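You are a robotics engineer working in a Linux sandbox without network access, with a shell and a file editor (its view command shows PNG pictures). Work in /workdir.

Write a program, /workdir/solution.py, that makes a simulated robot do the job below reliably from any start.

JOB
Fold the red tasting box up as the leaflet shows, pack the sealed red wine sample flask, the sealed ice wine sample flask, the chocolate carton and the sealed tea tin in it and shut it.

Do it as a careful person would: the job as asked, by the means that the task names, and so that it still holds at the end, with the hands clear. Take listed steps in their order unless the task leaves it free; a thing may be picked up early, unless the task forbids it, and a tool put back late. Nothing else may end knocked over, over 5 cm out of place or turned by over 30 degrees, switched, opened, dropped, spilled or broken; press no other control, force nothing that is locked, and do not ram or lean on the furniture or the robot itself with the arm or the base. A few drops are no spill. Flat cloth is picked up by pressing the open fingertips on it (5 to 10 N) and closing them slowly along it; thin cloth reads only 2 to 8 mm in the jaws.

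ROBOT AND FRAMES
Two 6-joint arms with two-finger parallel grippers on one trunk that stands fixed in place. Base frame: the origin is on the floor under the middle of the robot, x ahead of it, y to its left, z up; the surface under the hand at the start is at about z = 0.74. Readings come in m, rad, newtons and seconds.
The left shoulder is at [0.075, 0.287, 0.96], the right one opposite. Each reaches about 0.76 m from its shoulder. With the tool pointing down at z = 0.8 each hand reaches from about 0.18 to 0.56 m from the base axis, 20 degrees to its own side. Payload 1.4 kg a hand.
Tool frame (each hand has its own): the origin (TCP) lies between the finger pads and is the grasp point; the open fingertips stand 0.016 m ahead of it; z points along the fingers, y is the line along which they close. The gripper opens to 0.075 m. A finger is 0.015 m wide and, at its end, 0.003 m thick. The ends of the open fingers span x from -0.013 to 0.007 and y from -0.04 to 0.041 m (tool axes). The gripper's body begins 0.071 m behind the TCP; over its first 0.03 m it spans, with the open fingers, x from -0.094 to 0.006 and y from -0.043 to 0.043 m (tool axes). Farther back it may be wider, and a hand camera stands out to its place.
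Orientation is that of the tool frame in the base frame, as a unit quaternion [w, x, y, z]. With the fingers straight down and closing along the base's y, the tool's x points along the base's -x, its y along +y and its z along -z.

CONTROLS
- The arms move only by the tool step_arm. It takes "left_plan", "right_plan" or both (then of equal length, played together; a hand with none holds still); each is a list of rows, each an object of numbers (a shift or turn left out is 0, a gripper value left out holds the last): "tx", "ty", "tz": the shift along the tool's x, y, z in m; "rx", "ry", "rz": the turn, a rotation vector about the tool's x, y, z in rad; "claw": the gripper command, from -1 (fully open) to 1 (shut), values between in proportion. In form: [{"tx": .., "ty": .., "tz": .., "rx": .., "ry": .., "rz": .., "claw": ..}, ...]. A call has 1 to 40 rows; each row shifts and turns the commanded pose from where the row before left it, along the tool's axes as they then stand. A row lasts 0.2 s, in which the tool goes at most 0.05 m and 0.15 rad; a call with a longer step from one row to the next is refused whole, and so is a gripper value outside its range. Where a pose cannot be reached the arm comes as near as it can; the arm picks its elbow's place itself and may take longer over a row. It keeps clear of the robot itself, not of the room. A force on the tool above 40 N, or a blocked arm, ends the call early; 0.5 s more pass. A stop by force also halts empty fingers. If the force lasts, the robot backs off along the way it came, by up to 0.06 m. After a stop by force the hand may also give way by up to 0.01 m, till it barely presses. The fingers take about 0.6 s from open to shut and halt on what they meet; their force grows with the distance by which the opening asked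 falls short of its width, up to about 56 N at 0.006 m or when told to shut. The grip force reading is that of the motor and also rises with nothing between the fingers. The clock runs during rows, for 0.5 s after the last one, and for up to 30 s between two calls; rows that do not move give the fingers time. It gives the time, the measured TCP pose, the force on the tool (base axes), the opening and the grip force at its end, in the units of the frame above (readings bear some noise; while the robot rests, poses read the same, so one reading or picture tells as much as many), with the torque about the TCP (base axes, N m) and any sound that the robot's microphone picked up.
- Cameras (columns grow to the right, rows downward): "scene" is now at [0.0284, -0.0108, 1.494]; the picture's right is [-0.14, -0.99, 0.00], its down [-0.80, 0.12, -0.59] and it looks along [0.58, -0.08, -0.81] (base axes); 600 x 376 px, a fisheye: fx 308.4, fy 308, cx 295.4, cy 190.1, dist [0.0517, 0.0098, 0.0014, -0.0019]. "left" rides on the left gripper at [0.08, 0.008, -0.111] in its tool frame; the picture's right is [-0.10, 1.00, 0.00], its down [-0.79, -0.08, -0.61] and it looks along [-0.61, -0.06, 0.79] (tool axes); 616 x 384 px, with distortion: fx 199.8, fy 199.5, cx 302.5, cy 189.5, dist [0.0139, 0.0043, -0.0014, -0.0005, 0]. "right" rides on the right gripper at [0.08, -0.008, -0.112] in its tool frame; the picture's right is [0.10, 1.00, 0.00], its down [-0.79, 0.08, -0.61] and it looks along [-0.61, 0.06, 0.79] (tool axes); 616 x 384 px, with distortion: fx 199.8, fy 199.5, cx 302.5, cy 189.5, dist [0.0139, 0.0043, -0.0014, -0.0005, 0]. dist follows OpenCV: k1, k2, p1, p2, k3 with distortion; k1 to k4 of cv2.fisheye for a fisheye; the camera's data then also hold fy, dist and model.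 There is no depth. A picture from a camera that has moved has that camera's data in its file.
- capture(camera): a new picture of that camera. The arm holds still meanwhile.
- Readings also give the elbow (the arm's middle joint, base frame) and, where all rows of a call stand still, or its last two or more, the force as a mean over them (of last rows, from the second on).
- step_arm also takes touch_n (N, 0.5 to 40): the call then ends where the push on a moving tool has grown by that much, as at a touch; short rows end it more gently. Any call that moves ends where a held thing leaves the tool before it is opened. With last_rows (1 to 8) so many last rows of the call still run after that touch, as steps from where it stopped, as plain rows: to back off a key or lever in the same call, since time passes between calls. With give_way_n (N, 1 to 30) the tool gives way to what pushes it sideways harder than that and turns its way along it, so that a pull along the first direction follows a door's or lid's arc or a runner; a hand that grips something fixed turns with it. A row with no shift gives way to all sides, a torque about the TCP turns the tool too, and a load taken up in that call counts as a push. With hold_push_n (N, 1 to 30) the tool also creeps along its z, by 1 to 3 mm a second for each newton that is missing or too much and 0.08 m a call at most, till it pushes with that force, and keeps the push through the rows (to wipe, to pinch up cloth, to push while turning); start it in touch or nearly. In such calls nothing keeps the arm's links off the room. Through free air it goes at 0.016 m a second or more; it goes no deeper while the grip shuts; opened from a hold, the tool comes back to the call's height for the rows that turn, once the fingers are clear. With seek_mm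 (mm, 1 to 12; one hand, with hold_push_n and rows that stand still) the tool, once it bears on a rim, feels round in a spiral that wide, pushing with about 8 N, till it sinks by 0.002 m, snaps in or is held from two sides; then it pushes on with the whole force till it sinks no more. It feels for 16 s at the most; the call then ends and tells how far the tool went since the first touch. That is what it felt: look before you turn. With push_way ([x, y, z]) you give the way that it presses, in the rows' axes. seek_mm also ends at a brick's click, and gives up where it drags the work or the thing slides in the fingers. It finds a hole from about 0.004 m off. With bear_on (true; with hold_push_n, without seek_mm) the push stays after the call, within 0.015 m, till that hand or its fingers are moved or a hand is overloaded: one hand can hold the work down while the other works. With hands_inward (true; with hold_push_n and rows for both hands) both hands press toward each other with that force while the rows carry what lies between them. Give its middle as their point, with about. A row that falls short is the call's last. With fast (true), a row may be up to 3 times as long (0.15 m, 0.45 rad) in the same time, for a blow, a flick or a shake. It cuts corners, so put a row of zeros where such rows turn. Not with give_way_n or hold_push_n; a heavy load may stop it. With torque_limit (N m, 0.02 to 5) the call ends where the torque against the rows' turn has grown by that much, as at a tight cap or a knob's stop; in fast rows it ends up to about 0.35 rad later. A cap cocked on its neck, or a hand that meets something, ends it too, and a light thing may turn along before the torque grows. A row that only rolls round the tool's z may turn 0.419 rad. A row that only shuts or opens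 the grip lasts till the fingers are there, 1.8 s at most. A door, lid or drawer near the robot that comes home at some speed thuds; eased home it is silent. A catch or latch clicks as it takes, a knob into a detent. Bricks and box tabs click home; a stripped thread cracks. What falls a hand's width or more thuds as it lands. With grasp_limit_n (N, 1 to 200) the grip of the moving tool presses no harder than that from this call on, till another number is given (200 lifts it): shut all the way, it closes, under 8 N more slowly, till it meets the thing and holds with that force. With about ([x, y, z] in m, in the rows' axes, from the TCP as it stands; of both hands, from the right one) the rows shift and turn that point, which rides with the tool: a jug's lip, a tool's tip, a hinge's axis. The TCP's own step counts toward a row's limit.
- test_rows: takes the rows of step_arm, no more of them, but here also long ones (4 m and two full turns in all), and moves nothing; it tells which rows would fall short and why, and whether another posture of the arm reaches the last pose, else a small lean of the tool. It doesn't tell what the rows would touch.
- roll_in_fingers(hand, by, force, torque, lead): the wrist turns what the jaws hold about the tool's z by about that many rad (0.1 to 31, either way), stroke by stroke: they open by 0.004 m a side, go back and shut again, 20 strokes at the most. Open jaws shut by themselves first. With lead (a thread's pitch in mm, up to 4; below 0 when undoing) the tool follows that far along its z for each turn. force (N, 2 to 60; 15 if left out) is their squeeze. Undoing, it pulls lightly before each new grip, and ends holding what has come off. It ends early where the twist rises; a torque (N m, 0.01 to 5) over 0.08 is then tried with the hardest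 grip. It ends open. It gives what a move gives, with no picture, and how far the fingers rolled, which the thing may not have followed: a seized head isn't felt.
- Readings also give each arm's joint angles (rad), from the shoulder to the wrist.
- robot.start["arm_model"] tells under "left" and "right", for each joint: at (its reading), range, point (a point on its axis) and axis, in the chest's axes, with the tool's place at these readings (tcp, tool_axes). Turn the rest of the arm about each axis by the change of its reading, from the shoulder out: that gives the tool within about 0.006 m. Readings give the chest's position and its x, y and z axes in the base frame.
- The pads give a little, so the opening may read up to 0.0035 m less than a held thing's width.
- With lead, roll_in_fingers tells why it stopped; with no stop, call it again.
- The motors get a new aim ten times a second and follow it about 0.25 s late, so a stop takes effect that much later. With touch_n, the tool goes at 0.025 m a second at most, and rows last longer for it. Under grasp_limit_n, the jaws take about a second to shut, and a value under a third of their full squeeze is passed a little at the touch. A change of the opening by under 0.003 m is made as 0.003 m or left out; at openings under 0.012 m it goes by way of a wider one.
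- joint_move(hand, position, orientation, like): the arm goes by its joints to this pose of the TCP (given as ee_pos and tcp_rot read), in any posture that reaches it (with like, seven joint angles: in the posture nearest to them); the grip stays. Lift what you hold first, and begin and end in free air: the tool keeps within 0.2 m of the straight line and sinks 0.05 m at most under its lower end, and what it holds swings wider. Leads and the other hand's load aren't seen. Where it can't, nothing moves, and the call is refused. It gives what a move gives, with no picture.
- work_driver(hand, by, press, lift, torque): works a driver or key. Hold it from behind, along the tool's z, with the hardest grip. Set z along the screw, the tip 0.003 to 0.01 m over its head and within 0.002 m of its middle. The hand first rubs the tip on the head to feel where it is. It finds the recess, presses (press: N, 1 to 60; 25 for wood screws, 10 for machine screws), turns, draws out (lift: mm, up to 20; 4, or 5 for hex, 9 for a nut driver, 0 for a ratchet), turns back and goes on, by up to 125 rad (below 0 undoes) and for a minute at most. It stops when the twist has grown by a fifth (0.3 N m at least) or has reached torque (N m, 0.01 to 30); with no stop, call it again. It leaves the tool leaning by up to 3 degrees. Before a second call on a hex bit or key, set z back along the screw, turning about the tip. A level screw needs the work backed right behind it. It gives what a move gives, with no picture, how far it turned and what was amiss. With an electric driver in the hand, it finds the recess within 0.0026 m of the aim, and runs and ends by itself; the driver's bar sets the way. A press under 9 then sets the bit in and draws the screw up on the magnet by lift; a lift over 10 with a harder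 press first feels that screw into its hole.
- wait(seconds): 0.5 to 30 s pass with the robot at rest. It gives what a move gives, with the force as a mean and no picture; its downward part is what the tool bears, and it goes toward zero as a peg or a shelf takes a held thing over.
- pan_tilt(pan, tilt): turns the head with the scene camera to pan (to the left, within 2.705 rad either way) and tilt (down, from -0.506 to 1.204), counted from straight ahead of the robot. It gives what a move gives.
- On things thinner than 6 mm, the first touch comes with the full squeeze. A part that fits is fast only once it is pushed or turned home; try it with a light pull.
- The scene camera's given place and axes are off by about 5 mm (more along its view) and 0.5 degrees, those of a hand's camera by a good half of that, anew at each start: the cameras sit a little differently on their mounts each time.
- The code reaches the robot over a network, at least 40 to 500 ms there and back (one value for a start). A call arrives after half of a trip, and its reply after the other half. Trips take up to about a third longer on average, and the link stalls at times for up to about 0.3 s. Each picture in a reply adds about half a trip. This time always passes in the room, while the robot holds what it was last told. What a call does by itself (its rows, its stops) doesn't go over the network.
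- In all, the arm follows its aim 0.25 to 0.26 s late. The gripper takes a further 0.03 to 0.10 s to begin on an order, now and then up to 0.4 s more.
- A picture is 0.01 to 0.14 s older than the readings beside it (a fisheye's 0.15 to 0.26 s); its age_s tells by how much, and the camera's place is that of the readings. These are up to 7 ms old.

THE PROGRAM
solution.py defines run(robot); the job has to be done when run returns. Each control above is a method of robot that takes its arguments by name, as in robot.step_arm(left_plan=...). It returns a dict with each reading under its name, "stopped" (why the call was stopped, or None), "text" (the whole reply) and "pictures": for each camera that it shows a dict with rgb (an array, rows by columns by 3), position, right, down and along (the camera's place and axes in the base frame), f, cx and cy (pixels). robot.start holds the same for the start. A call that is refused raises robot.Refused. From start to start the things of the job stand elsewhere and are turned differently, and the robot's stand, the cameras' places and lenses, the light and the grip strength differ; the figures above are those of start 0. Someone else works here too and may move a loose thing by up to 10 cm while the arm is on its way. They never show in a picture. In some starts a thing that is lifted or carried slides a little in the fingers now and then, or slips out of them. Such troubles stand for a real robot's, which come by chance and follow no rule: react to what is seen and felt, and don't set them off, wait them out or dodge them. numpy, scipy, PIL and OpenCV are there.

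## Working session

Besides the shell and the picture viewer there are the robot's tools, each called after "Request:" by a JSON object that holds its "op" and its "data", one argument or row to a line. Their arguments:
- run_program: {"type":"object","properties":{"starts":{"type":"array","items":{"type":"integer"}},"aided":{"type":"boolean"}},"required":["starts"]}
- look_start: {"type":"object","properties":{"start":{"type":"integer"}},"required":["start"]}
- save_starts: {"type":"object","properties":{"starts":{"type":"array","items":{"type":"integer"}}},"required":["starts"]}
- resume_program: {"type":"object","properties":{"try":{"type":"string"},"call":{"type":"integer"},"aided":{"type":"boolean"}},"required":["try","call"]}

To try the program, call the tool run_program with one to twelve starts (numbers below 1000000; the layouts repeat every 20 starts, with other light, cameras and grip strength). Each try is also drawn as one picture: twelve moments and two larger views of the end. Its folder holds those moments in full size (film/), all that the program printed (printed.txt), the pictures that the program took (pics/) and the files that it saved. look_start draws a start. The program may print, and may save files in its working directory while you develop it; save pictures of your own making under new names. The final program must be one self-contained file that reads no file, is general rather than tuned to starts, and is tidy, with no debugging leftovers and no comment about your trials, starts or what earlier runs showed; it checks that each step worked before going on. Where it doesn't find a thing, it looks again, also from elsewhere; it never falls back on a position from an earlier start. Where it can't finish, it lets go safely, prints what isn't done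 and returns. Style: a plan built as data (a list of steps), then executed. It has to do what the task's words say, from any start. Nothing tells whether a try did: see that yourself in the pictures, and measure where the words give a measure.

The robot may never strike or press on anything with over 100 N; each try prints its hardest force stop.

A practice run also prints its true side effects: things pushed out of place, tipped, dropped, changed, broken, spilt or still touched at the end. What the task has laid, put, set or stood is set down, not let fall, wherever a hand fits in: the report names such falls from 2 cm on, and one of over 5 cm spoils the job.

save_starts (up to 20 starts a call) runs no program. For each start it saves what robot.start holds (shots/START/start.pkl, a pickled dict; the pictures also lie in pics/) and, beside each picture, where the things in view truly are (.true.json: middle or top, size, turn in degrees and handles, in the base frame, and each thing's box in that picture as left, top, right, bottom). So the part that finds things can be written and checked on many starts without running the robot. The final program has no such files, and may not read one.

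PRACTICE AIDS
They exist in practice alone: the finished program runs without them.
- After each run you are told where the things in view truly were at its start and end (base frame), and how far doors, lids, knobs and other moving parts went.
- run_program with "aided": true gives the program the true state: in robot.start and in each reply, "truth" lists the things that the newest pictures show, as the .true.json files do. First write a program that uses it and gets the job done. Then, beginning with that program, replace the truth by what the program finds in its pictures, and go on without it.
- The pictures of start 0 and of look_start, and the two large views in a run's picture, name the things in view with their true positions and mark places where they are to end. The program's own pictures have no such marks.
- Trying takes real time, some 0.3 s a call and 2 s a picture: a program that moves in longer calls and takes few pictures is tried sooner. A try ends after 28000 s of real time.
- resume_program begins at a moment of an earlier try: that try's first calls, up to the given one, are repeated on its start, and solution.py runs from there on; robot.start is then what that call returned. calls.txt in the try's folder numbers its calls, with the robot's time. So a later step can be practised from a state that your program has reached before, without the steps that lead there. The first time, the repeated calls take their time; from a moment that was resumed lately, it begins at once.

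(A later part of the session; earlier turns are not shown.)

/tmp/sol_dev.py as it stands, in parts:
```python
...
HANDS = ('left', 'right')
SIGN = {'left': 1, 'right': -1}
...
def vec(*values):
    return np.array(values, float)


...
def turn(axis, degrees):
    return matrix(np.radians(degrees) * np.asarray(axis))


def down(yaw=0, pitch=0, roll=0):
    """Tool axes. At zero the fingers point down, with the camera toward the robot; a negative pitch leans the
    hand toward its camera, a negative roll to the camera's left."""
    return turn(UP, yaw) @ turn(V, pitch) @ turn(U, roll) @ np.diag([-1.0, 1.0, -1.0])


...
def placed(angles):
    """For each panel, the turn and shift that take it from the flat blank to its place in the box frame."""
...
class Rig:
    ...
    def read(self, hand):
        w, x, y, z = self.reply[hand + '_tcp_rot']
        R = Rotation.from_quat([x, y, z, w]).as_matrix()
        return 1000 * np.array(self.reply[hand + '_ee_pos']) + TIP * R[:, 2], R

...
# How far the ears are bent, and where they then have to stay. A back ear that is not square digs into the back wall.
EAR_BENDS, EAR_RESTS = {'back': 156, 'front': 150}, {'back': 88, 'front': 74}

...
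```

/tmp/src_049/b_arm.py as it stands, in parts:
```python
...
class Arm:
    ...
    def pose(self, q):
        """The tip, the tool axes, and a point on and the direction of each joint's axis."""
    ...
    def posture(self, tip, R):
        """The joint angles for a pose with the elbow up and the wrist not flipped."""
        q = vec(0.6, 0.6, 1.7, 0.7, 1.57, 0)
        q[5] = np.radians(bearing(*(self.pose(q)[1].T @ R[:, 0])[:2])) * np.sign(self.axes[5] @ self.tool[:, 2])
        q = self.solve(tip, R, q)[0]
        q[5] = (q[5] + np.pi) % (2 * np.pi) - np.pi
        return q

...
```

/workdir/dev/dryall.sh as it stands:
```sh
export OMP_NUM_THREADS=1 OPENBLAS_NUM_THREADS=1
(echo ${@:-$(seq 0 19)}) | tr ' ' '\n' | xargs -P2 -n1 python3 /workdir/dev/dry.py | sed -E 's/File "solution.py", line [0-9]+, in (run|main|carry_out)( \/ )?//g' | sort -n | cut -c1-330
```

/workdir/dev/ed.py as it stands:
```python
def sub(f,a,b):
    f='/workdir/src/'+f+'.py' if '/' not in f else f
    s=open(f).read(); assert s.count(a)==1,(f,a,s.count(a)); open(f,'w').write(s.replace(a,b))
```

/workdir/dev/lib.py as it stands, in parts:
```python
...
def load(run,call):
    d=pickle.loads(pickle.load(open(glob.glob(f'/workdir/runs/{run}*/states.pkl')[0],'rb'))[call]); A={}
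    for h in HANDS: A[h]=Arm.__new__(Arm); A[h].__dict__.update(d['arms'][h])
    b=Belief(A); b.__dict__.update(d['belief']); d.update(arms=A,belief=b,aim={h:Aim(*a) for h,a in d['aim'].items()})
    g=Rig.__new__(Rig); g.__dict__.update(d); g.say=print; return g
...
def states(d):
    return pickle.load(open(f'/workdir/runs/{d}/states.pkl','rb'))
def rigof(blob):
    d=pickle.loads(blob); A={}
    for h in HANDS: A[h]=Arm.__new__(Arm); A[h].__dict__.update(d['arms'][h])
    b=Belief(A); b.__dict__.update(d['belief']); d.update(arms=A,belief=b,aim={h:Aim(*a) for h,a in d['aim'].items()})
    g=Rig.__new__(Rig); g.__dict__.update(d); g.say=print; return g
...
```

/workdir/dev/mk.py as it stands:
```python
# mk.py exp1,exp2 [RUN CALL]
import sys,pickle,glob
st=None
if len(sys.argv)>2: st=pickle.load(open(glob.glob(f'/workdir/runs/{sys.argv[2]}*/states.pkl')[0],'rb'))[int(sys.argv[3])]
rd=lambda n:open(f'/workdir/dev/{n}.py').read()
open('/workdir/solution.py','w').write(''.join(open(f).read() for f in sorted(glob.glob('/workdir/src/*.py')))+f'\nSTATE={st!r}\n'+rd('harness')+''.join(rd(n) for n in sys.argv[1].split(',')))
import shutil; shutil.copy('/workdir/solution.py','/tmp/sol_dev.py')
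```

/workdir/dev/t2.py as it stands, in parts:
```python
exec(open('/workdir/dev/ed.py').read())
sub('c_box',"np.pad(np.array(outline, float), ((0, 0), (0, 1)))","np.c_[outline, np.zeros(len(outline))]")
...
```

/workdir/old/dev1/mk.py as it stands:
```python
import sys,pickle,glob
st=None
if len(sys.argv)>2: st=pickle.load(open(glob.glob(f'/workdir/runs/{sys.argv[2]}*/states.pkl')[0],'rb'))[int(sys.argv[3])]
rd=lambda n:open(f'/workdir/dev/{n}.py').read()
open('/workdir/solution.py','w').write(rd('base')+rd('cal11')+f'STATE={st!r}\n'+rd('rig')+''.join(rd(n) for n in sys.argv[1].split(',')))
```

```bash
cd /workdir; cat > /tmp/te.py <<'EOF'
exec(open('/workdir/dev/lib.py').read())
for n in (5,11,13):
    S=pickle.load(open(f'/tmp/dry/{n}/states.pkl','rb')); rig=rigof(S[122])
    print(n,rig.belief.place)
    for hand in HANDS:
        s,e,side,ear=SIGN[hand],1,hand+' side',hand+' back ear'
        def grip(way, angle, width=0, lift=0):
            R, shift = placed({side: 84, ear: angle})[ear]
            place = R @ vec(e * (92 if way[0] else 104), s * (133 + lift), 0) + shift
            return rig.pose(place, R @ turn(U, -90 * s) @ down(*way), width)
        for way in ((180,0),(180,8),(180,-8),(180,-16)):
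            print(hand,way,[round(rig.posture(hand,grip(way,a))[2]) for a in range(78,160,6)], rig.posture(hand,grip(way,153))[0])
EOF
python3 /tmp/te.py; cat src/b_arm.py | sed -n 1,119p
```

```text
5 [375.   0.   0.]
left (180, 0) [-52, -20, 12, 44, 76, 102, 102, 102, 102, 102, 102, 102, 102, 102] [0.4  0.77 1.57 0.76 1.47 0.87]
left (180, 8) [-40, -7, 27, 60, 92, 102, 102, 102, 102, 102, 102, 102, 102, 101] [0.36 0.87 1.43 0.91 1.37 0.82]
left (180, -8) [-65, -35, -4, 27, 58, 89, 102, 102, 102, 102, 102, 102, 102, 102] [0.45 0.68 1.71 0.62 1.59 0.93]
left (180, -16) [-81, -52, -22, 8, 39, 70, 101, 102, 102, 102, 102, 102, 102, 102] [0.5  0.61 1.82 0.5  1.71 0.97]
right (180, 0) [-52, -20, 12, 44, 76, 102, 102, 102, 102, 102, 102, 102, 102, 102] [0.4  0.77 1.57 0.76 1.47 0.87]
right (180, 8) [-40, -7, 26, 59, 92, 102, 102, 102, 102, 102, 102, 102, 102, 101] [0.36 0.87 1.42 0.91 1.37 0.82]
right (180, -8) [-65, -35, -4, 27, 58, 89, 102, 102, 102, 102, 102, 102, 102, 102] [0.45 0.68 1.7  0.62 1.59 0.93]
right (180, -16) [-81, -52, -22, 8, 39, 70, 101, 102, 102, 102, 102, 102, 102, 102] [0.5  0.62 1.82 0.5  1.71 0.97]
11 [375.   0.   0.]
left (180, 0) [-52, -20, 12, 44, 76, 102, 102, 102, 102, 102, 102, 102, 102, 102] [0.4  0.77 1.57 0.76 1.47 0.87]
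left (180, 8) [-40, -7, 27, 60, 92, 102, 102, 102, 102, 102, 102, 102, 102, 101] [0.36 0.87 1.42 0.91 1.37 0.82]
left (180, -8) [-65, -35, -4, 27, 58, 89, 102, 102, 102, 102, 102, 102, 102, 102] [0.45 0.68 1.7  0.62 1.59 0.93]
left (180, -16) [-81, -52, -22, 8, 39, 70, 101, 102, 102, 102, 102, 102, 102, 102] [0.5  0.62 1.82 0.5  1.71 0.97]
right (180, 0) [-52, -20, 12, 44, 76, 102, 102, 102, 102, 102, 102, 102, 102, 102] [0.4  0.77 1.57 0.76 1.47 0.87]
right (180, 8) [-40, -7, 27, 60, 92, 102, 102, 102, 102, 102, 102, 102, 102, 101] [0.36 0.87 1.42 0.91 1.37 0.82]
right (180, -8) [-65, -35, -4, 27, 58, 89, 102, 102, 102, 102, 102, 102, 102, 102] [0.45 0.68 1.7  0.62 1.59 0.92]
right (180, -16) [-81, -52, -22, 8, 39, 70, 101, 102, 102, 102, 102, 102, 102, 102] [0.5  0.62 1.82 0.5  1.71 0.97]
13 [375. -50.   0.]
left (180, 0) [-84, -52, -20, 12, 44, 75, 102, 102, 102, 102, 102, 102, 102, 102] [0.5  0.84 1.44 0.81 1.48 0.98]
left (180, 8) [-75, -41, -8, 25, 58, 91, 102, 102, 102, 101, 97, 94, 91, 87] [0.46 0.94 1.29 0.95 1.37 0.92]
left (180, -8) [-96, -65, -34, -3, 27, 59, 90, 102, 102, 102, 102, 102, 102, 102] [0.55 0.76 1.56 0.69 1.6  1.03]
left (180, -16) [-110, -80, -51, -21, 9, 40, 71, 102, 102, 102, 102, 102, 102, 102] [0.61 0.7  1.67 0.58 1.73 1.08]
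right (180, 0) [-16, 16, 48, 79, 102, 102, 102, 102, 102, 102, 102, 102, 102, 102] [0.29 0.71 1.67 0.73 1.47 0.76]
right (180, 8) [-2, 31, 64, 97, 102, 102, 102, 102, 102, 102, 102, 102, 102, 102] [0.25 0.82 1.51 0.89 1.38 0.71]
right (180, -8) [-32, -1, 30, 61, 92, 102, 102, 102, 102, 102, 102, 102, 102, 102] [0.33 0.62 1.81 0.58 1.57 0.81]
right (180, -16) [-50, -20, 10, 41, 72, 102, 102, 102, 102, 102, 102, 102, 102, 102] [0.38 0.55 1.94 0.43 1.69 0.85]
# ---------------------------------------------------------------- the arms

JOINTS = [0, 1, 3, 4, 5, 6]
TIP = 16.0
OPEN = 75.0
SHELF_X, SHELF_Z = 168, 865
STIFFNESS = 1000 * vec(75, 70, 75, 12, 11, 10)
# Spread of the errors of an arm: joint zeros, base shift and turn, sag, backlash, camera shift and turn.
ARM_SPREAD = np.repeat([0.02, 0.05, 6, 0.015, 0.003, 0.01, 0.005, 2, 0.004], [3, 3, 3, 3, 2, 2, 2, 3, 3])


def finger_balls():
    balls = []
    for back, radius in ((3, 2), (9, 2.5), (16, 3.2), (24, 4.4), (33, 6), (44, 9), (56, 12.5), (68, 14)):
        width = 12.5 + 0.85 * back + 1.4 * max(0, back - 50)
        for x in np.linspace(6 - radius, 6 - width + radius, int(width / (1.6 * radius + 1)) + 1):
            balls.append((x, radius, -back, radius))
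    return np.array(balls)


FINGER = finger_balls()
PALM = np.array([(x, y, -91, 14) for x in (-6, -31, -57, -82) for y in (-34, -11, 11, 34)]
                + [(-44, 0, -back, 30) for back in (120, 145, 170, 190)] + [(-82, 0, -115, 18)]
                + [(x, 0, -134, 7) for x in range(-10, 80, 12)] + [(88, 0, -135, 20)], float)


def clearance(one, other):
    """The gap between two arms, each given by its balls as they truly lie and as they are commanded."""
    return min((cdist(a[:, :3], b[:, :3]) - a[:, 3:] - b[:, 3]).min() for a, b in zip(one, other))


def shelf_clearance(balls):
    return (np.linalg.norm(np.maximum(balls[..., ::2] - [SHELF_X, SHELF_Z], 0), axis=-1) - balls[..., 3]).min()


class Arm:
    """Kinematics of one arm, up to the point between its fingertips."""

    def __init__(self, model, chest):
        self.zero = np.array(model['at'])[JOINTS]
        self.limits = np.array(model['range'])[JOINTS]
        self.points = 1000 * (np.array(model['point'])[JOINTS] + chest)
        axes = np.array(model['axis'])[JOINTS]
        self.axes = axes / np.linalg.norm(axes, axis=1)[:, None]
        self.tool = Rotation.from_matrix(np.array(model['tool_axes']).T).as_matrix()
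        self.tip = 1000 * (np.array(model['tcp']) + chest) + TIP * self.tool[:, 2]

    def pose(self, q):
        """The tip, the tool axes, and a point on and the direction of each joint's axis."""
        R, shift, points, axes = np.eye(3), np.zeros(3), [], []
        for point, axis, angle in zip(self.points, self.axes, q - self.zero):
            points.append(R @ point + shift)
            axes.append(R @ axis)
            step = matrix(axis * angle)
            shift = shift + R @ (point - step @ point)
            R = R @ step
        return R @ self.tip + shift, R @ self.tool, np.array(points), np.array(axes)

    def jacobian(self, q):
        tip, R, points, axes = self.pose(q)
        return tip, R, np.vstack([np.cross(axes, tip - points).T, axes.T])

    def pressing(self, q, wrench):
        """The command under which the soft joints, held at q, press with this force and torque."""
        return q + self.jacobian(q)[2].T @ wrench / STIFFNESS

    def solve(self, tip, R, q):
        """The joint angles near q for this pose, and by how much they miss it."""
        for _ in range(40):
            at, axes, J = self.jacobian(q)
            miss = np.r_[tip - at, 200 * rotvec(R @ axes.T)]
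            if norm(miss) < 0.02:
                break
            J[3:] *= 200
            step = J.T @ np.linalg.solve(J @ J.T + 10 * np.eye(6), miss)
            q = q + step * min(1, 0.4 / np.abs(step).max())
        return q, norm(miss)

    def posture(self, tip, R):
        """The joint angles for a pose with the elbow up and the wrist not flipped."""
        q = vec(0.6, 0.6, 1.7, 0.7, 1.57, 0)
        q[5] = np.radians(bearing(*(self.pose(q)[1].T @ R[:, 0])[:2])) * np.sign(self.axes[5] @ self.tool[:, 2])
        q = self.solve(tip, R, q)[0]
        q[5] = (q[5] + np.pi) % (2 * np.pi) - np.pi
        return q

    def room(self, q):
        """How far the joints are from their stops."""
        return min((q - self.limits[:, 0]).min(), (self.limits[:, 1] - q).min())

    def error_effects(self, q):
        """The pose as read, and the shift and turn at the tip that each error of ARM_SPREAD brings."""
        tip, R, points, axes = self.pose(q)
        J = np.vstack([np.cross(axes, tip - points).T, axes.T])
        load = np.zeros(6)
        for mass, middle, last in ((1.4, points[1:3].mean(0), 1), (1.0, points[2:4].mean(0), 2),
                                   (0.8, points[4], 3), (0.7, points[5] + 40 * R[:, 2], 5)):
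            load[:last + 1] -= 0.0098 * mass * np.cross(axes, middle - points)[:last + 1, 2]
        eye, nil = np.eye(3), np.zeros((3, 3))
        base = np.block([[eye, np.cross(eye, tip - points[0]).T], [nil, eye]])
        mount = np.block([[R, np.cross(R.T, R @ vec(-80, 0, 127)).T], [nil, R]])
        return tip, R, np.hstack([J, base, (J * load)[:, 1:5], (J * np.tanh(load / 0.05))[:, 3:5], mount])

    def balls(self, q, width):
        """Balls (x, y, z, radius) that fill the fingers, the hand and the arm."""
        tip, R, points, axes = self.pose(q)
        finger = FINGER + [0, width / 2, 0, 0]
        hand = np.vstack([finger, finger * [1, -1, 1, 1], PALM])
        hand[:, :3] = hand[:, :3] @ R.T + tip
        wrist = points[5] - 35.3 * R[:, 2]
        out = (points[4] - wrist) / norm(points[4] - wrist)
        elbow = points[2] + np.cross(points[3] - points[2], axes[2]) * 0.2
        links = [(wrist + out * d, 33) for d in (45, 75)] + [((wrist + points[3]) / 2 + out * 35, 30)]
        links += [(points[3] + axes[3] * d, 36) for d in (-15, 15)] + [(points[2], 55)]
        links += [(elbow + (points[3] - elbow) * t, 34) for t in np.linspace(0.1, 0.9, 7)]
        links += [(points[1] + (points[2] - points[1]) * t, 40) for t in np.linspace(0, 0.8, 6)]
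        return np.vstack([hand, [np.r_[middle, radius] for middle, radius in links]])
```

```bash
cd /workdir; python3 - <<'EOF'
exec(open('/workdir/dev/ed.py').read())
sub('g_fold',"{'back': 88, 'front': 74}","{'back': 86.5, 'front': 74}")
EOF
python3 dev/mk.py e9; timeout 560 sh dev/dryall.sh 5 11 9 12 25 29 31 32 ; for n in 5 11 9 12 25 29 31 32; do echo $n $(grep -E "^(left|right) back ear" /tmp/dry/$n/out.txt | sed -E 's/(l|r)[a-z]+ back ear/\1/; s/\.[0-9]+//' | tr -d ' ') $(grep -E "^tuck" /tmp/dry/$n/out.txt); done; grep -A1 "back ear (180" /tmp/dry/{0,1,13,20}/out.txt | grep hold
```

```text
5  sim s 693
9  sim s 695
11  sim s 688
12  sim s 651
25  sim s 719
29  sim s 695
31  sim s 712
32  sim s 676
5 l(0,0)150 r(0,0)150 tuck 131 (45, 15) 110.0 20
11 l(0,0)150 r(0,0)150 tuck 131 (45, 15) 110.0 20
9 l(0,0)153 r(0,0)144 r(180,0)155 tuck 131 (45, 15) 110.0 15
12 l(0,0)150 r(0,0)150 tuck 131 (45, 15) 110.0 20
25 l(0,0)153 r(0,0)147 r(180,8)154 tuck 131 (45, 15) 110.0 15
29 l(0,0)153 r(0,0)141 r(180,0)153 tuck 131 (45, 15) 110.0 15
31 l(0,0)147 l(180,8)154 r(0,0)150 tuck 131 (45, 15) 110.0 20
32 l(0,0)147 l(180,0)154 r(0,0)150 tuck 131 (45, 15) 110.0 15
/tmp/dry/0/out.txt-hold [150.  85.   2.] [-0.77 -0.5  -0.4 ] [ 0.54 -0.17 -0.83] 50
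/tmp/dry/1/out.txt-hold [150.  85.   2.] [ 0.57  0.74 -0.35] [ 0.   -0.42 -0.91] 51
/tmp/dry/13/out.txt-hold [190.  50.   2.] [-0.53  0.63 -0.57] [ 0.37 -0.44 -0.82] 57
/tmp/dry/20/out.txt-hold [190.  50.   2.] [-0.77 -0.5  -0.4 ] [ 0.54 -0.17 -0.83] 50
```

```bash
cd /workdir; python3 dev/mk.py e9
```

```text
(no output)
```

Request:
{"op": "run_program", "data": {
  "starts": [80,93,83,90,82,92],
  "aided": true
}}

```text
start 80: the program ran to its end; ended at 461 s after 217 calls; force stops 0; side effects: none; picture: runs/055_start80/film.png
truly, at the start (base frame, m): red tasting box middle [0.298, -0.033, 0.741], turned -76.0 degrees; sealed red wine sample flask middle [0.347, 0.212, 0.75], turned -92.0 degrees; red tasting box inside top [0.299, -0.033, 0.742], turned -76.0 degrees; sealed ice wine sample flask middle [0.459, 0.225, 0.75], turned -176.0 degrees; chocolate carton middle [0.3, -0.279, 0.75], turned -158.0 degrees; sealed tea tin middle [0.535, -0.22, 0.751], turned 14.0 degrees; red tasting box right side middle [0.329, -0.162, 0.741], turned to 0.0 degrees (shut 90.0, open 0.0); red tasting box right back ear middle [0.416, -0.14, 0.741], turned to 0.0 degrees (shut 90.0, open 0.0); red tasting box right front ear middle [0.24, -0.183, 0.741], turned to -0.0 degrees (shut 90.0, open 0.0); red tasting box left side middle [0.267, 0.095, 0.741], turned to 0.0 degrees (shut 90.0, open 0.0); red tasting box right lid wing middle [0.502, -0.11, 0.741], turned to 0.0 degrees (shut 90.0, open 0.0); red tasting box back wall middle [0.386, -0.012, 0.741], turned to -0.0 degrees (shut 90.0, open 0.0); red tasting box left front ear middle [0.178, 0.073, 0.741], turned to -0.0 degrees (shut 90.0, open 0.0); red tasting box left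 back ear middle [0.354, 0.116, 0.741], turned to 0.0 degrees (shut 90.0, open 0.0); red tasting box front wall middle [0.209, -0.055, 0.741], turned to -0.0 degrees (shut 90.0, open 0.0); red tasting box wall top middle [0.182, -0.061, 0.741], turned to -0.0 degrees (shut 90.0, open 0.0)
truly, at the end (base frame, m): red tasting box middle [0.358, -0.18, 0.741], turned -72.0 degrees; sealed red wine sample flask middle [0.347, 0.212, 0.75], turned -92.0 degrees; red tasting box inside top [0.359, -0.18, 0.742], turned -72.0 degrees; sealed ice wine sample flask middle [0.459, 0.225, 0.75], turned -176.0 degrees; chocolate carton middle [0.343, -0.375, 0.75], turned -90.0 degrees; sealed tea tin middle [0.462, -0.371, 0.751], turned 45.0 degrees; red tasting box right front ear middle [0.308, -0.319, 0.764], turned to -1.0 degrees (shut 90.0, open 0.0); red tasting box right side middle [0.394, -0.29, 0.766], turned to 67.5 degrees (shut 90.0, open 0.0); red tasting box front wall middle [0.272, -0.209, 0.741], turned to 0.8 degrees (shut 90.0, open 0.0); red tasting box right back ear middle [0.45, -0.245, 0.776], turned to 80.2 degrees (shut 90.0, open 0.0); red tasting box wall top middle [0.245, -0.217, 0.741], turned to 0.9 degrees (shut 90.0, open 0.0); red tasting box inner wall middle [0.219, -0.226, 0.742], turned to -0.0 degrees (shut 90.0, open 0.0); red tasting box left side middle [0.324, -0.077, 0.767], turned to 83.5 degrees (shut 90.0, open 0.0); red tasting box left front ear middle [0.272, -0.124, 0.77], turned to 86.2 degrees (shut 90.0, open 0.0); red tasting box left back ear middle [0.393, -0.083, 0.771], turned to 87.3 degrees (shut 90.0, open 0.0); red tasting box back wall middle [0.444, -0.152, 0.741], turned to -1.3 degrees (shut 90.0, open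 0.0)
truly, parts that move: red tasting box right side turns from 90 (shut) to 0 (open) degrees: 0 at the start, 0 to 139 on the way, 67.5 at the end; red tasting box right back ear turns from 90 (shut) to 0 (open) degrees: 0 at the start, -3 to 137.3 on the way, 80.2 at the end; red tasting box right front ear turns from 90 (shut) to 0 (open) degrees: -0 at the start, -3 to -0 on the way, -1 at the end; red tasting box left side turns from 90 (shut) to 0 (open) degrees: 0 at the start, 0 to 142.2 on the way, 83.5 at the end; red tasting box right lid wing turns from 90 (shut) to 0 (open) degrees: 0 at the start, 0 to 0.1 on the way, 0.1 at the end; red tasting box back wall turns from 90 (shut) to 0 (open) degrees: -0 at the start, -9.5 to 0.3 on the way, -1.3 at the end; red tasting box left front ear turns from 90 (shut) to 0 (open) degrees: -0 at the start, -9.1 to 148.3 on the way, 86.2 at the end; red tasting box left back ear turns from 90 (shut) to 0 (open) degrees: 0 at the start, -9.1 to 149.8 on the way, 87.3 at the end

start 93: the program ran to its end; ended at 337 s after 158 calls; force stops 0; side effects: none; picture: runs/055_start93/film.png
truly, at the start (base frame, m): red tasting box middle [0.441, -0.067, 0.741], turned -57.0 degrees; sealed red wine sample flask middle [0.291, 0.151, 0.75], turned -84.0 degrees; red tasting box inside top [0.442, -0.066, 0.742], turned -57.0 degrees; sealed ice wine sample flask middle [0.463, 0.182, 0.75], turned -120.0 degrees; chocolate carton middle [0.388, -0.386, 0.75], turned -143.0 degrees; sealed tea tin middle [0.483, -0.329, 0.751], turned 63.0 degrees; red tasting box left side middle [0.37, 0.044, 0.741], turned to 0.0 degrees (shut 90.0, open 0.0); red tasting box left front ear middle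 [0.293, -0.005, 0.741], turned to -0.0 degrees (shut 90.0, open 0.0); red tasting box left back ear middle [0.446, 0.093, 0.741], turned to 0.0 degrees (shut 90.0, open 0.0); red tasting box inner wall middle [0.318, -0.146, 0.741], turned to -0.0 degrees (shut 90.0, open 0.0); red tasting box wall top middle [0.341, -0.131, 0.741], turned to -0.0 degrees (shut 90.0, open 0.0); red tasting box front wall middle [0.365, -0.116, 0.741], turned to -0.0 degrees (shut 90.0, open 0.0); red tasting box left lid wing middle [0.528, 0.134, 0.741], turned to 0.0 degrees (shut 90.0, open 0.0); red tasting box back wall middle [0.518, -0.018, 0.741], turned to -0.0 degrees (shut 90.0, open 0.0); red tasting box right front ear middle [0.436, -0.227, 0.741], turned to -0.0 degrees (shut 90.0, open 0.0); red tasting box lid middle [0.591, 0.029, 0.741], turned to -0.0 degrees (shut 90.0, open 0.0)
truly, at the end (base frame, m): red tasting box middle [0.358, -0.087, 0.741], turned -73.0 degrees; sealed red wine sample flask middle [0.291, 0.151, 0.75], turned -84.0 degrees; red tasting box inside top [0.359, -0.087, 0.742], turned -73.0 degrees; sealed ice wine sample flask middle [0.463, 0.182, 0.75], turned -120.0 degrees; chocolate carton middle [0.388, -0.386, 0.75], turned -143.0 degrees; sealed tea tin middle [0.483, -0.329, 0.751], turned 63.0 degrees; red tasting box right front ear middle [0.304, -0.225, 0.764], turned to -0.9 degrees (shut 90.0, open 0.0); red tasting box right side middle [0.391, -0.199, 0.765], turned to 66.4 degrees (shut 90.0, open 0.0); red tasting box left side middle [0.327, 0.017, 0.767], turned to 83.2 degrees (shut 90.0, open 0.0); red tasting box left back ear middle [0.394, 0.009, 0.77], turned to 90.5 degrees (shut 90.0, open 0.0); red tasting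 box left front ear middle [0.274, -0.029, 0.77], turned to 86.4 degrees (shut 90.0, open 0.0); red tasting box right back ear middle [0.446, -0.156, 0.776], turned to 83.9 degrees (shut 90.0, open 0.0); red tasting box front wall middle [0.271, -0.113, 0.741], turned to 0.8 degrees (shut 90.0, open 0.0); red tasting box wall top middle [0.244, -0.121, 0.742], turned to 1.0 degrees (shut 90.0, open 0.0); red tasting box left lid wing middle [0.496, 0.082, 0.741], turned to 0.2 degrees (shut 90.0, open 0.0); red tasting box inner wall middle [0.217, -0.129, 0.742], turned to 0.0 degrees (shut 90.0, open 0.0)
truly, parts that move: red tasting box left side turns from 90 (shut) to 0 (open) degrees: 0 at the start, 0 to 141.2 on the way, 83.2 at the end; red tasting box left front ear turns from 90 (shut) to 0 (open) degrees: -0 at the start, -7.3 to 148.5 on the way, 86.4 at the end; red tasting box left back ear turns from 90 (shut) to 0 (open) degrees: 0 at the start, -7.3 to 155.1 on the way, 90.5 at the end; red tasting box inner wall turns from 90 (shut) to 0 (open) degrees: -0 at the start, -0 to -0 on the way, 0 at the end; red tasting box wall top turns from 90 (shut) to 0 (open) degrees: -0 at the start, -0 to 1 on the way, 1 at the end; red tasting box front wall turns from 90 (shut) to 0 (open) degrees: -0 at the start, -0 to 0.8 on the way, 0.8 at the end; red tasting box left lid wing turns from 90 (shut) to 0 (open) degrees: 0 at the start, 0 to 0.2 on the way, 0.2 at the end; red tasting box back wall turns from 90 (shut) to 0 (open) degrees: -0 at the start, -11.6 to 0.6 on the way, -0.9 at the end

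start 83: the program ran to its end; ended at 348 s after 181 calls; force stops 0; side effects: none; picture: runs/055_start83/film.png
truly, at the start (base frame, m): red tasting box middle [0.403, -0.071, 0.741], turned -90.0 degrees; sealed red wine sample flask middle [0.303, 0.128, 0.75], turned -93.0 degrees; red tasting box inside top [0.404, -0.071, 0.742], turned -90.0 degrees; sealed ice wine sample flask middle [0.475, 0.111, 0.75], turned -92.0 degrees; chocolate carton middle [0.332, -0.296, 0.75], turned -80.0 degrees; sealed tea tin middle [0.489, -0.336, 0.751], turned 147.0 degrees; red tasting box right front ear middle [0.312, -0.203, 0.741], turned to -0.0 degrees (shut 90.0, open 0.0); red tasting box right side middle [0.403, -0.203, 0.741], turned to 0.0 degrees (shut 90.0, open 0.0); red tasting box front wall middle [0.312, -0.071, 0.741], turned to -0.0 degrees (shut 90.0, open 0.0); red tasting box wall top middle [0.284, -0.072, 0.741], turned to -0.0 degrees (shut 90.0, open 0.0); red tasting box inner wall middle [0.256, -0.072, 0.741], turned to -0.0 degrees (shut 90.0, open 0.0); red tasting box right back ear middle [0.493, -0.203, 0.741], turned to 0.0 degrees (shut 90.0, open 0.0); red tasting box back wall middle [0.494, -0.071, 0.741], turned to -0.0 degrees (shut 90.0, open 0.0); red tasting box right lid wing middle [0.584, -0.193, 0.741], turned to 0.0 degrees (shut 90.0, open 0.0); red tasting box left front ear middle [0.311, 0.06, 0.741], turned to -0.0 degrees (shut 90.0, open 0.0); red tasting box left side middle [0.403, 0.061, 0.741], turned to 0.0 degrees (shut 90.0, open 0.0)
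truly, at the end (base frame, m): red tasting box middle [0.359, -0.133, 0.741], turned -71.0 degrees; sealed red wine sample flask middle [0.303, 0.128, 0.75], turned -93.0 degrees; red tasting box inside top [0.361, -0.133, 0.742], turned -71.0 degrees; sealed ice wine sample flask middle [0.475, 0.111, 0.75], turned -92.0 degrees; chocolate carton middle [0.339, -0.334, 0.75], turned -80.0 degrees; sealed tea tin middle [0.489, -0.336, 0.751], turned 147.0 degrees; red tasting box right front ear middle [0.31, -0.274, 0.764], turned to -0.9 degrees (shut 90.0, open 0.0); red tasting box right side middle [0.397, -0.244, 0.765], turned to 65.3 degrees (shut 90.0, open 0.0); red tasting box left side middle [0.324, -0.03, 0.767], turned to 82.8 degrees (shut 90.0, open 0.0); red tasting box left back ear middle [0.392, -0.036, 0.771], turned to 88.8 degrees (shut 90.0, open 0.0); red tasting box right back ear middle [0.451, -0.199, 0.777], turned to 81.8 degrees (shut 90.0, open 0.0); red tasting box front wall middle [0.273, -0.162, 0.741], turned to 0.8 degrees (shut 90.0, open 0.0); red tasting box wall top middle [0.247, -0.172, 0.741], turned to 0.5 degrees (shut 90.0, open 0.0); red tasting box left front ear middle [0.273, -0.078, 0.77], turned to 86.6 degrees (shut 90.0, open 0.0); red tasting box inner wall middle [0.22, -0.18, 0.742], turned to 0.0 degrees (shut 90.0, open 0.0); red tasting box left lid wing middle [0.492, 0.041, 0.741], turned to 0.1 degrees (shut 90.0, open 0.0)
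truly, parts that move: red tasting box right front ear turns from 90 (shut) to 0 (open) degrees: -0 at the start, -2.3 to -0 on the way, -0.9 at the end; red tasting box right side turns from 90 (shut) to 0 (open) degrees: 0 at the start, 0 to 138.5 on the way, 65.3 at the end; red tasting box front wall turns from 90 (shut) to 0 (open) degrees: -0 at the start, -0 to 0.8 on the way, 0.8 at the end; red tasting box wall top turns from 90 (shut) to 0 (open) degrees: -0 at the start, -0 to 0.5 on the way, 0.5 at the end; red tasting box inner wall turns from 90 (shut) to 0 (open) degrees: -0 at the start, -0 to -0 on the way, 0 at the end; red tasting box right back ear turns from 90 (shut) to 0 (open) degrees: 0 at the start, -2.2 to 140.4 on the way, 81.8 at the end; red tasting box back wall turns from 90 (shut) to 0 (open) degrees: -0 at the start, -10.1 to 0.8 on the way, -1.5 at the end; red tasting box right lid wing turns from 90 (shut) to 0 (open) degrees: 0 at the start, 0 to 0.1 on the way, 0.1 at the end

start 90: the program ran to its end; ended at 329 s after 157 calls; force stops 0; side effects: none; picture: runs/055_start90/film.png
truly, at the start (base frame, m): red tasting box middle [0.427, -0.125, 0.741], turned -69.0 degrees; sealed red wine sample flask middle [0.336, 0.11, 0.75], turned -90.0 degrees; red tasting box inside top [0.428, -0.125, 0.742], turned -69.0 degrees; sealed ice wine sample flask middle [0.533, 0.137, 0.75], turned 83.0 degrees; chocolate carton middle [0.404, -0.379, 0.75], turned -10.0 degrees; sealed tea tin middle [0.522, -0.326, 0.751], turned 153.0 degrees; red tasting box left front ear middle [0.294, -0.036, 0.741], turned to -0.0 degrees (shut 90.0, open 0.0); red tasting box left side middle [0.379, -0.002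, 0.741], turned to 0.0 degrees (shut 90.0, open 0.0); red tasting box left back ear middle [0.463, 0.03, 0.741], turned to 0.0 degrees (shut 90.0, open 0.0); red tasting box front wall middle [0.343, -0.158, 0.741], turned to -0.0 degrees (shut 90.0, open 0.0); red tasting box wall top middle [0.316, -0.169, 0.741], turned to -0.0 degrees (shut 90.0, open 0.0); red tasting box inner wall middle [0.29, -0.179, 0.741], turned to -0.0 degrees (shut 90.0, open 0.0); red tasting box back wall middle [0.512, -0.092, 0.741], turned to -0.0 degrees (shut 90.0, open 0.0); red tasting box left lid wing middle [0.551, 0.055, 0.741], turned to 0.0 degrees (shut 90.0, open 0.0); red tasting box right front ear middle [0.39, -0.281, 0.741], turned to -0.0 degrees (shut 90.0, open 0.0); red tasting box lid middle [0.593, -0.06, 0.741], turned to -0.0 degrees (shut 90.0, open 0.0)
truly, at the end (base frame, m): red tasting box middle [0.371, -0.155, 0.741], turned -66.0 degrees; sealed red wine sample flask middle [0.336, 0.11, 0.75], turned -90.0 degrees; red tasting box inside top [0.372, -0.155, 0.742], turned -66.0 degrees; sealed ice wine sample flask middle [0.533, 0.137, 0.75], turned 83.0 degrees; chocolate carton middle [0.404, -0.379, 0.75], turned -10.0 degrees; sealed tea tin middle [0.522, -0.326, 0.751], turned 153.0 degrees; red tasting box right front ear middle [0.334, -0.296, 0.765], turned to -0.9 degrees (shut 90.0, open 0.0); red tasting box right side middle [0.418, -0.259, 0.766], turned to 73.4 degrees (shut 90.0, open 0.0); red tasting box front wall middle [0.288, -0.192, 0.741], turned to 0.8 degrees (shut 90.0, open 0.0); red tasting box wall top middle [0.262, -0.204, 0.741], turned to 0.9 degrees (shut 90.0, open 0.0); red tasting box left side middle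 [0.326, -0.056, 0.767], turned to 82.9 degrees (shut 90.0, open 0.0); red tasting box inner wall middle [0.237, -0.216, 0.742], turned to 0.0 degrees (shut 90.0, open 0.0); red tasting box right back ear middle [0.468, -0.207, 0.774], turned to 80.4 degrees (shut 90.0, open 0.0); red tasting box left back ear middle [0.394, -0.055, 0.771], turned to 90.6 degrees (shut 90.0, open 0.0); red tasting box left lid wing middle [0.486, 0.031, 0.741], turned to 0.1 degrees (shut 90.0, open 0.0); red tasting box left front ear middle [0.279, -0.109, 0.77], turned to 85.1 degrees (shut 90.0, open 0.0)
truly, parts that move: red tasting box left front ear turns from 90 (shut) to 0 (open) degrees: -0 at the start, -6.9 to 146.6 on the way, 85.1 at the end; red tasting box left side turns from 90 (shut) to 0 (open) degrees: 0 at the start, 0 to 141 on the way, 82.9 at the end; red tasting box left back ear turns from 90 (shut) to 0 (open) degrees: 0 at the start, -6.8 to 155.3 on the way, 90.6 at the end; red tasting box front wall turns from 90 (shut) to 0 (open) degrees: -0 at the start, -0 to 0.8 on the way, 0.8 at the end; red tasting box wall top turns from 90 (shut) to 0 (open) degrees: -0 at the start, -0 to 0.9 on the way, 0.9 at the end; red tasting box inner wall turns from 90 (shut) to 0 (open) degrees: -0 at the start, -0 to -0 on the way, 0 at the end; red tasting box back wall turns from 90 (shut) to 0 (open) degrees: -0 at the start, -9.8 to 0.1 on the way, -1.3 at the end; red tasting box left lid wing turns from 90 (shut) to 0 (open) degrees: 0 at the start, 0 to 0.1 on the way, 0.1 at the end

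start 82: the program ran to its end; ended at 322 s after 159 calls; force stops 0; side effects: none; picture: runs/055_start82/film.png
truly, at the start (base frame, m): red tasting box middle [0.442, -0.083, 0.741], turned -101.0 degrees; sealed red wine sample flask middle [0.314, 0.188, 0.75], turned -87.0 degrees; red tasting box inside top [0.443, -0.084, 0.742], turned -101.0 degrees; sealed ice wine sample flask middle [0.504, 0.173, 0.75], turned -106.0 degrees; chocolate carton middle [0.282, -0.258, 0.75], turned -32.0 degrees; sealed tea tin middle [0.434, -0.36, 0.751], turned 26.0 degrees; red tasting box left front ear middle [0.377, 0.063, 0.741], turned to -0.0 degrees (shut 90.0, open 0.0); red tasting box inner wall middle [0.298, -0.055, 0.741], turned to -0.0 degrees (shut 90.0, open 0.0); red tasting box wall top middle [0.325, -0.061, 0.741], turned to -0.0 degrees (shut 90.0, open 0.0); red tasting box left side middle [0.467, 0.046, 0.741], turned to 0.0 degrees (shut 90.0, open 0.0); red tasting box front wall middle [0.353, -0.066, 0.741], turned to -0.0 degrees (shut 90.0, open 0.0); red tasting box right front ear middle [0.327, -0.195, 0.741], turned to -0.0 degrees (shut 90.0, open 0.0); red tasting box right side middle [0.417, -0.213, 0.741], turned to 0.0 degrees (shut 90.0, open 0.0); red tasting box left back ear middle [0.555, 0.029, 0.741], turned to 0.0 degrees (shut 90.0, open 0.0); red tasting box right back ear middle [0.505, -0.23, 0.741], turned to 0.0 degrees (shut 90.0, open 0.0); red tasting box back wall middle [0.531, -0.101, 0.741], turned to -0.0 degrees (shut 90.0, open 0.0)
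truly, at the end (base frame, m): red tasting box middle [0.375, -0.059, 0.741], turned -79.0 degrees; sealed red wine sample flask middle [0.314, 0.188, 0.75], turned -87.0 degrees; red tasting box inside top [0.377, -0.059, 0.742], turned -79.0 degrees; sealed ice wine sample flask middle [0.504, 0.173, 0.75], turned -106.0 degrees; chocolate carton middle [0.282, -0.258, 0.75], turned -32.0 degrees; sealed tea tin middle [0.434, -0.36, 0.751], turned 26.0 degrees; red tasting box right front ear middle [0.309, -0.191, 0.764], turned to -0.7 degrees (shut 90.0, open 0.0); red tasting box left side middle [0.354, 0.05, 0.767], turned to 79.9 degrees (shut 90.0, open 0.0); red tasting box right side middle [0.398, -0.173, 0.765], turned to 65.5 degrees (shut 90.0, open 0.0); red tasting box left back ear middle [0.421, 0.035, 0.772], turned to 87.1 degrees (shut 90.0, open 0.0); red tasting box left front ear middle [0.296, 0.009, 0.771], turned to 85.6 degrees (shut 90.0, open 0.0); red tasting box right back ear middle [0.456, -0.136, 0.776], turned to 85.9 degrees (shut 90.0, open 0.0); red tasting box front wall middle [0.286, -0.077, 0.741], turned to 0.8 degrees (shut 90.0, open 0.0); red tasting box wall top middle [0.259, -0.082, 0.742], turned to 0.5 degrees (shut 90.0, open 0.0); red tasting box inner wall middle [0.231, -0.088, 0.742], turned to 0.0 degrees (shut 90.0, open 0.0); red tasting box left lid wing middle [0.529, 0.096, 0.741], turned to 0.2 degrees (shut 90.0, open 0.0)
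truly, parts that move: red tasting box left front ear turns from 90 (shut) to 0 (open) degrees: -0 at the start, -3 to 147.4 on the way, 85.6 at the end; red tasting box inner wall turns from 90 (shut) to 0 (open) degrees: -0 at the start, -0 to -0 on the way, 0 at the end; red tasting box wall top turns from 90 (shut) to 0 (open) degrees: -0 at the start, -0 to 0.5 on the way, 0.5 at the end; red tasting box left side turns from 90 (shut) to 0 (open) degrees: 0 at the start, 0 to 139 on the way, 79.9 at the end; red tasting box front wall turns from 90 (shut) to 0 (open) degrees: -0 at the start, -0 to 0.9 on the way, 0.8 at the end; red tasting box right front ear turns from 90 (shut) to 0 (open) degrees: -0 at the start, -3.7 to -0 on the way, -0.7 at the end; red tasting box right side turns from 90 (shut) to 0 (open) degrees: 0 at the start, 0 to 139.4 on the way, 65.5 at the end; red tasting box left back ear turns from 90 (shut) to 0 (open) degrees: 0 at the start, -3 to 149.7 on the way, 87.1 at the end

start 92: the program ran to its end; ended at 860 s after 377 calls; force stops 0; side effects: none; picture: runs/055_start92/film.png
truly, at the start (base frame, m): red tasting box middle [0.338, -0.012, 0.741], turned -82.0 degrees; sealed red wine sample flask middle [0.321, 0.216, 0.75], turned -82.0 degrees; red tasting box inside top [0.339, -0.012, 0.742], turned -82.0 degrees; sealed ice wine sample flask middle [0.493, 0.22, 0.75], turned -78.0 degrees; chocolate carton middle [0.377, -0.298, 0.75], turned -161.0 degrees; sealed tea tin middle [0.555, -0.214, 0.751], turned 147.0 degrees; red tasting box left side middle [0.32, 0.119, 0.741], turned to 0.0 degrees (shut 90.0, open 0.0); red tasting box left back ear middle [0.41, 0.131, 0.741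], turned to 0.0 degrees (shut 90.0, open 0.0); red tasting box left front ear middle [0.23, 0.106, 0.741], turned to -0.0 degrees (shut 90.0, open 0.0); red tasting box left lid wing middle [0.501, 0.133, 0.741], turned to 0.0 degrees (shut 90.0, open 0.0); red tasting box right front ear middle [0.265, -0.155, 0.741], turned to -0.0 degrees (shut 90.0, open 0.0); red tasting box front wall middle [0.248, -0.024, 0.741], turned to -0.0 degrees (shut 90.0, open 0.0); red tasting box wall top middle [0.22, -0.028, 0.741], turned to -0.0 degrees (shut 90.0, open 0.0); red tasting box back wall middle [0.428, 0.0, 0.741], turned to -0.0 degrees (shut 90.0, open 0.0); red tasting box inner wall middle [0.193, -0.032, 0.741], turned to -0.0 degrees (shut 90.0, open 0.0); red tasting box right side middle [0.356, -0.143, 0.741], turned to 0.0 degrees (shut 90.0, open 0.0)
truly, at the end (base frame, m): red tasting box left lid wing middle [0.335, 0.107, 0.771], turned to 90.6 degrees (shut 90.0, open 0.0); red tasting box left side middle [0.334, 0.111, 0.767], turned to 89.3 degrees (shut 90.0, open 0.0); red tasting box right lid wing middle [0.337, -0.099, 0.771], turned to 88.8 degrees (shut 90.0, open 0.0); red tasting box right side middle [0.336, -0.102, 0.767], turned to 89.3 degrees (shut 90.0, open 0.0); red tasting box left front ear middle [0.272, 0.081, 0.767], turned to 89.6 degrees (shut 90.0, open 0.0); red tasting box right front ear middle [0.274, -0.073, 0.767], turned to 89.6 degrees (shut 90.0, open 0.0); red tasting box lid middle [0.339, 0.004, 0.791], turned to 92.1 degrees (shut 90.0, open 0.0); red tasting box wall top middle [0.273, 0.004, 0.793], turned to 91.1 degrees (shut 90.0, open 0.0); red tasting box lid flap middle [0.278, 0.004, 0.766],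 turned to 88.1 degrees (shut 90.0, open 0.0); red tasting box front wall middle [0.27, 0.004, 0.767], turned to 89.5 degrees (shut 90.0, open 0.0); red tasting box back wall middle [0.4, 0.005, 0.767], turned to 90.0 degrees (shut 90.0, open 0.0)
truly, parts that move: red tasting box left side turns from 90 (shut) to 0 (open) degrees: 0 at the start, 0 to 140 on the way, 89.3 at the end; red tasting box left back ear turns from 90 (shut) to 0 (open) degrees: 0 at the start, -4.8 to 149.4 on the way, 89.6 at the end; red tasting box left front ear turns from 90 (shut) to 0 (open) degrees: -0 at the start, -4.8 to 148.5 on the way, 89.6 at the end; red tasting box left lid wing turns from 90 (shut) to 0 (open) degrees: 0 at the start, 0 to 151.8 on the way, 90.6 at the end; red tasting box right front ear turns from 90 (shut) to 0 (open) degrees: -0 at the start, -3.1 to 145.9 on the way, 89.6 at the end; red tasting box front wall turns from 90 (shut) to 0 (open) degrees: -0 at the start, -0 to 90 on the way, 89.5 at the end; red tasting box wall top turns from 90 (shut) to 0 (open) degrees: -0 at the start, -0 to 100.3 on the way, 91.1 at the end; red tasting box back wall turns from 90 (shut) to 0 (open) degrees: -0 at the start, -1.7 to 90.5 on the way, 90 at the end
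```

```bash
cd /workdir; cp dev/final_052.py solution.py; for n in 93 82; do grep -A22 "right back ear in 1" runs/055_start$n/out.txt | cut -c1-190; done; grep -m1 -A12 "right back ear in" runs/055_start93/out.txt | cut -c1-190
```

```text
== #121 fold the right back ear in 1
right back ear (180, 0) 154.2843812470714
hold [150.  85.   2.] [-0.    0.82 -0.57] [ 0.   -0.57 -0.82] 57
#125 fold_ear r 67,-83,31 e 2,-2,0 F 1,1,1 w24 | LBE=91 LS=84 RBE=84 RS=82 B365,-51,741,-1,0
#127 pinch r 65,-81,30 e 0,0,-1 F -1,0,1 w1 | LBE=91 LS=84 RBE=85 RS=82 B365,-51,741,-1,0
#128 fold_ear r 69,-103,35 e 34,-5,6 F 3,0,3 w2 | BW=-10 L=7 LBE=91 LS=83 RBE=124 RS=80 B374,-79,745,13,3
#130 fold_ear r 61,-85,61 e -2,1,-6 F 3,1,-1 w20 | LBE=91 LS=83 RBE=86 RS=77 B362,-66,741,7,0
#134 [right back ear] t=276 est LBE=92 LFE=87 LS=84 RBE=85 RS=77 B365,-61,8 | true LBE=91 LFE=86 LS=83 RBE=84 RS=77 B362,-65,741,7,0
== #134 fold the right back ear in 2
right back ear (180, 0) 153.73330019789674
hold [150.  85.   2.] [-0.    0.82 -0.57] [ 0.   -0.57 -0.82] 57
#138 fold_ear r 65,-84,34 e -1,0,0 F 0,0,0 w24 | LBE=91 LS=83 RBE=84 RS=77 B362,-66,741,7,0
#139 pinch r 64,-84,33 e -1,0,0 F -2,-1,0 w1 | LBE=91 LS=83 RBE=85 RS=76 B362,-66,741,7,0
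#140 fold_ear r 67,-104,37 e 30,-5,7 F 6,2,4 w2 | BW=-10 L=8 LBE=91 LS=83 RBE=124 RS=74 B375,-90,745,19,3
#142 fold_ear r 61,-91,62 e -2,0,-7 F 1,1,-2 w20 | LBE=91 LS=83 RBE=84 RS=71 B360,-79,741,13,0
#146 [right back ear] t=307 est LBE=92 LFE=87 LS=84 RBE=85 RS=71 B363,-73,13 | true LBE=91 LFE=86 LS=83 RBE=84 RS=71 B360,-78,741,13,0
== #146 fold the right back ear in 3
right back ear (180, 0) 153.55986144196174
hold [150.  85.   2.] [-0.    0.82 -0.57] [ 0.   -0.57 -0.82] 57
#150 fold_ear r 65,-88,35 e 0,-1,-1 F 0,0,1 w24 | LBE=91 LS=83 RBE=84 RS=71 B361,-78,741,13,0
#151 pinch r 65,-88,36 e 0,-1,0 F 0,-2,1 w1 | LBE=91 LS=83 RBE=84 RS=70 B361,-78,741,13,0
#152 fold_ear r 63,-107,41 e 27,-5,10 F 6,1,4 w2 | BW=-12 L=8 LBE=90 LS=83 RBE=124 RS=67 B373,-99,745,22,3
#154 fold_ear r 61,-97,63 e -2,2,-7 F 0,-1,-1 w20 | LBE=90 LS=83 RBE=84 RS=66 B359,-88,741,16,0
== #121 fold the right back ear in 1
right back ear (180, 0) 155.49208571404733
hold [150.  85.   2.] [-0.53  0.63 -0.57] [ 0.37 -0.44 -0.82] 58
#125 fold_ear r 66,-84,33 e 2,-3,1 F -2,-1,0 w24 | LBE=88 LS=80 RBE=86 RS=81 B369,-31,741,-2,0
#127 pinch r 64,-81,32 e 0,0,-1 F 0,-1,2 w1 | LBE=87 LS=80 RBE=86 RS=81 B369,-32,741,-1,0
#128 fold_ear r 71,-100,35 e 35,-1,5 F 4,0,3 w2 | BW=-8 L=6 LBE=87 LS=80 RBE=126 RS=78 B384,-53,744,9,2
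#130 fold_ear r 61,-86,61 e -1,1,-7 F -3,0,0 w20 | LBE=87 LS=80 RBE=93 RS=74 B373,-41,741,3,0
#134 [right back ear] t=263 est LBE=88 LFE=86 LS=80 RBE=86 RS=74 B375,-36,4 | true LBE=87 LFE=86 LS=80 RBE=86 RS=74 B372,-40,741,3,0
== #134 fold the right back ear in 2
right back ear (180, 0) 155.22379862440545
hold [150.  85.   2.] [-0.53  0.63 -0.57] [ 0.37 -0.44 -0.82] 58
#138 fold_ear r 64,-82,34 e 0,3,0 F 1,0,1 w24 | LBE=87 LS=80 RBE=86 RS=74 B372,-40,741,3,0
#140 pinch r 63,-84,33 e -1,1,-2 F 0,0,0 w1 | LBE=87 LS=80 RBE=86 RS=73 B372,-40,742,3,0
#141 fold_ear r 70,-105,38 e 35,-3,8 F 7,1,3 w2 | BW=-11 L=8 LBE=87 LS=80 RBE=126 RS=71 B389,-64,745,14,3
#143 fold_ear r 61,-96,64 e -2,-1,-5 F -1,0,-1 w20 | LBE=87 LS=80 RBE=87 RS=68 B375,-52,741,8,0
#147 [right back ear] t=293 est LBE=88 LFE=86 LS=80 RBE=86 RS=68 B377,-47,8 | true LBE=87 LFE=86 LS=80 RBE=86 RS=68 B374,-52,741,8,0
== #147 fold the right back ear in 3
right back ear (180, 0) 155.09146271204014
hold [150.  85.   2.] [-0.53  0.63 -0.57] [ 0.37 -0.44 -0.82] 58
#151 fold_ear r 65,-90,37 e 1,-1,0 F 2,0,0 w24 | LBE=87 LS=80 RBE=86 RS=68 B375,-52,741,8,0
#152 pinch r 64,-89,37 e 0,0,0 F 0,0,2 w1 | LBE=87 LS=80 RBE=86 RS=68 B375,-52,741,8,0
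#153 fold_ear r 64,-106,41 e 29,-2,10 F 9,2,3 w2 | BW=-11 L=8 LBE=87 LS=80 RBE=127 RS=64 B389,-69,745,16,3
#155 fold_ear r 60,-102,64 e -3,1,-7 F 0,0,-1 w20 | LBE=87 LS=80 RBE=86 RS=66 B377,-59,741,11,0
== #109 fold the right back ear in 
right back ear (0, 0) 143.73318609143863
hold [150.  85.   2.] [-0.88 -0.44 -0.17] [ 0.32 -0.29 -0.9 ] 50
#113 fold_ear r 106,-112,27 e 2,-2,-1 F 4,1,0 w24 | LBE=91 LS=84 RS=82 B367,-50,741,-1,0
#114 pinch r 105,-110,26 e 1,1,-2 F 1,0,1 w1 | LBE=91 LS=84 RS=82 B367,-50,741,-1,0
#115 fold_ear r 28,-84,31 e -1,2,-1 F 0,1,4 w1 | LBE=91 LS=84 RBE=144 RS=82 B367,-50,742,-1,1
#117 fold_ear r 66,-73,63 e -1,1,-6 F 0,-1,-1 w20 | LBE=91 LS=84 RBE=84 RS=82 B367,-51,741,-1,0
#121 [right back ear] t=246 est LBE=92 LFE=87 LS=84 RBE=85 RS=82 B368,-47,0 | true LBE=91 LFE=87 LS=84 RBE=84 RS=82 B365,-51,741,-1,0
== #121 fold the right back ear in 1
right back ear (180, 0) 154.2843812470714
hold [150.  85.   2.] [-0.    0.82 -0.57] [ 0.   -0.57 -0.82] 57
#125 fold_ear r 67,-83,31 e 2,-2,0 F 1,1,1 w24 | LBE=91 LS=84 RBE=84 RS=82 B365,-51,741,-1,0
#127 pinch r 65,-81,30 e 0,0,-1 F -1,0,1 w1 | LBE=91 LS=84 RBE=85 RS=82 B365,-51,741,-1,0
```

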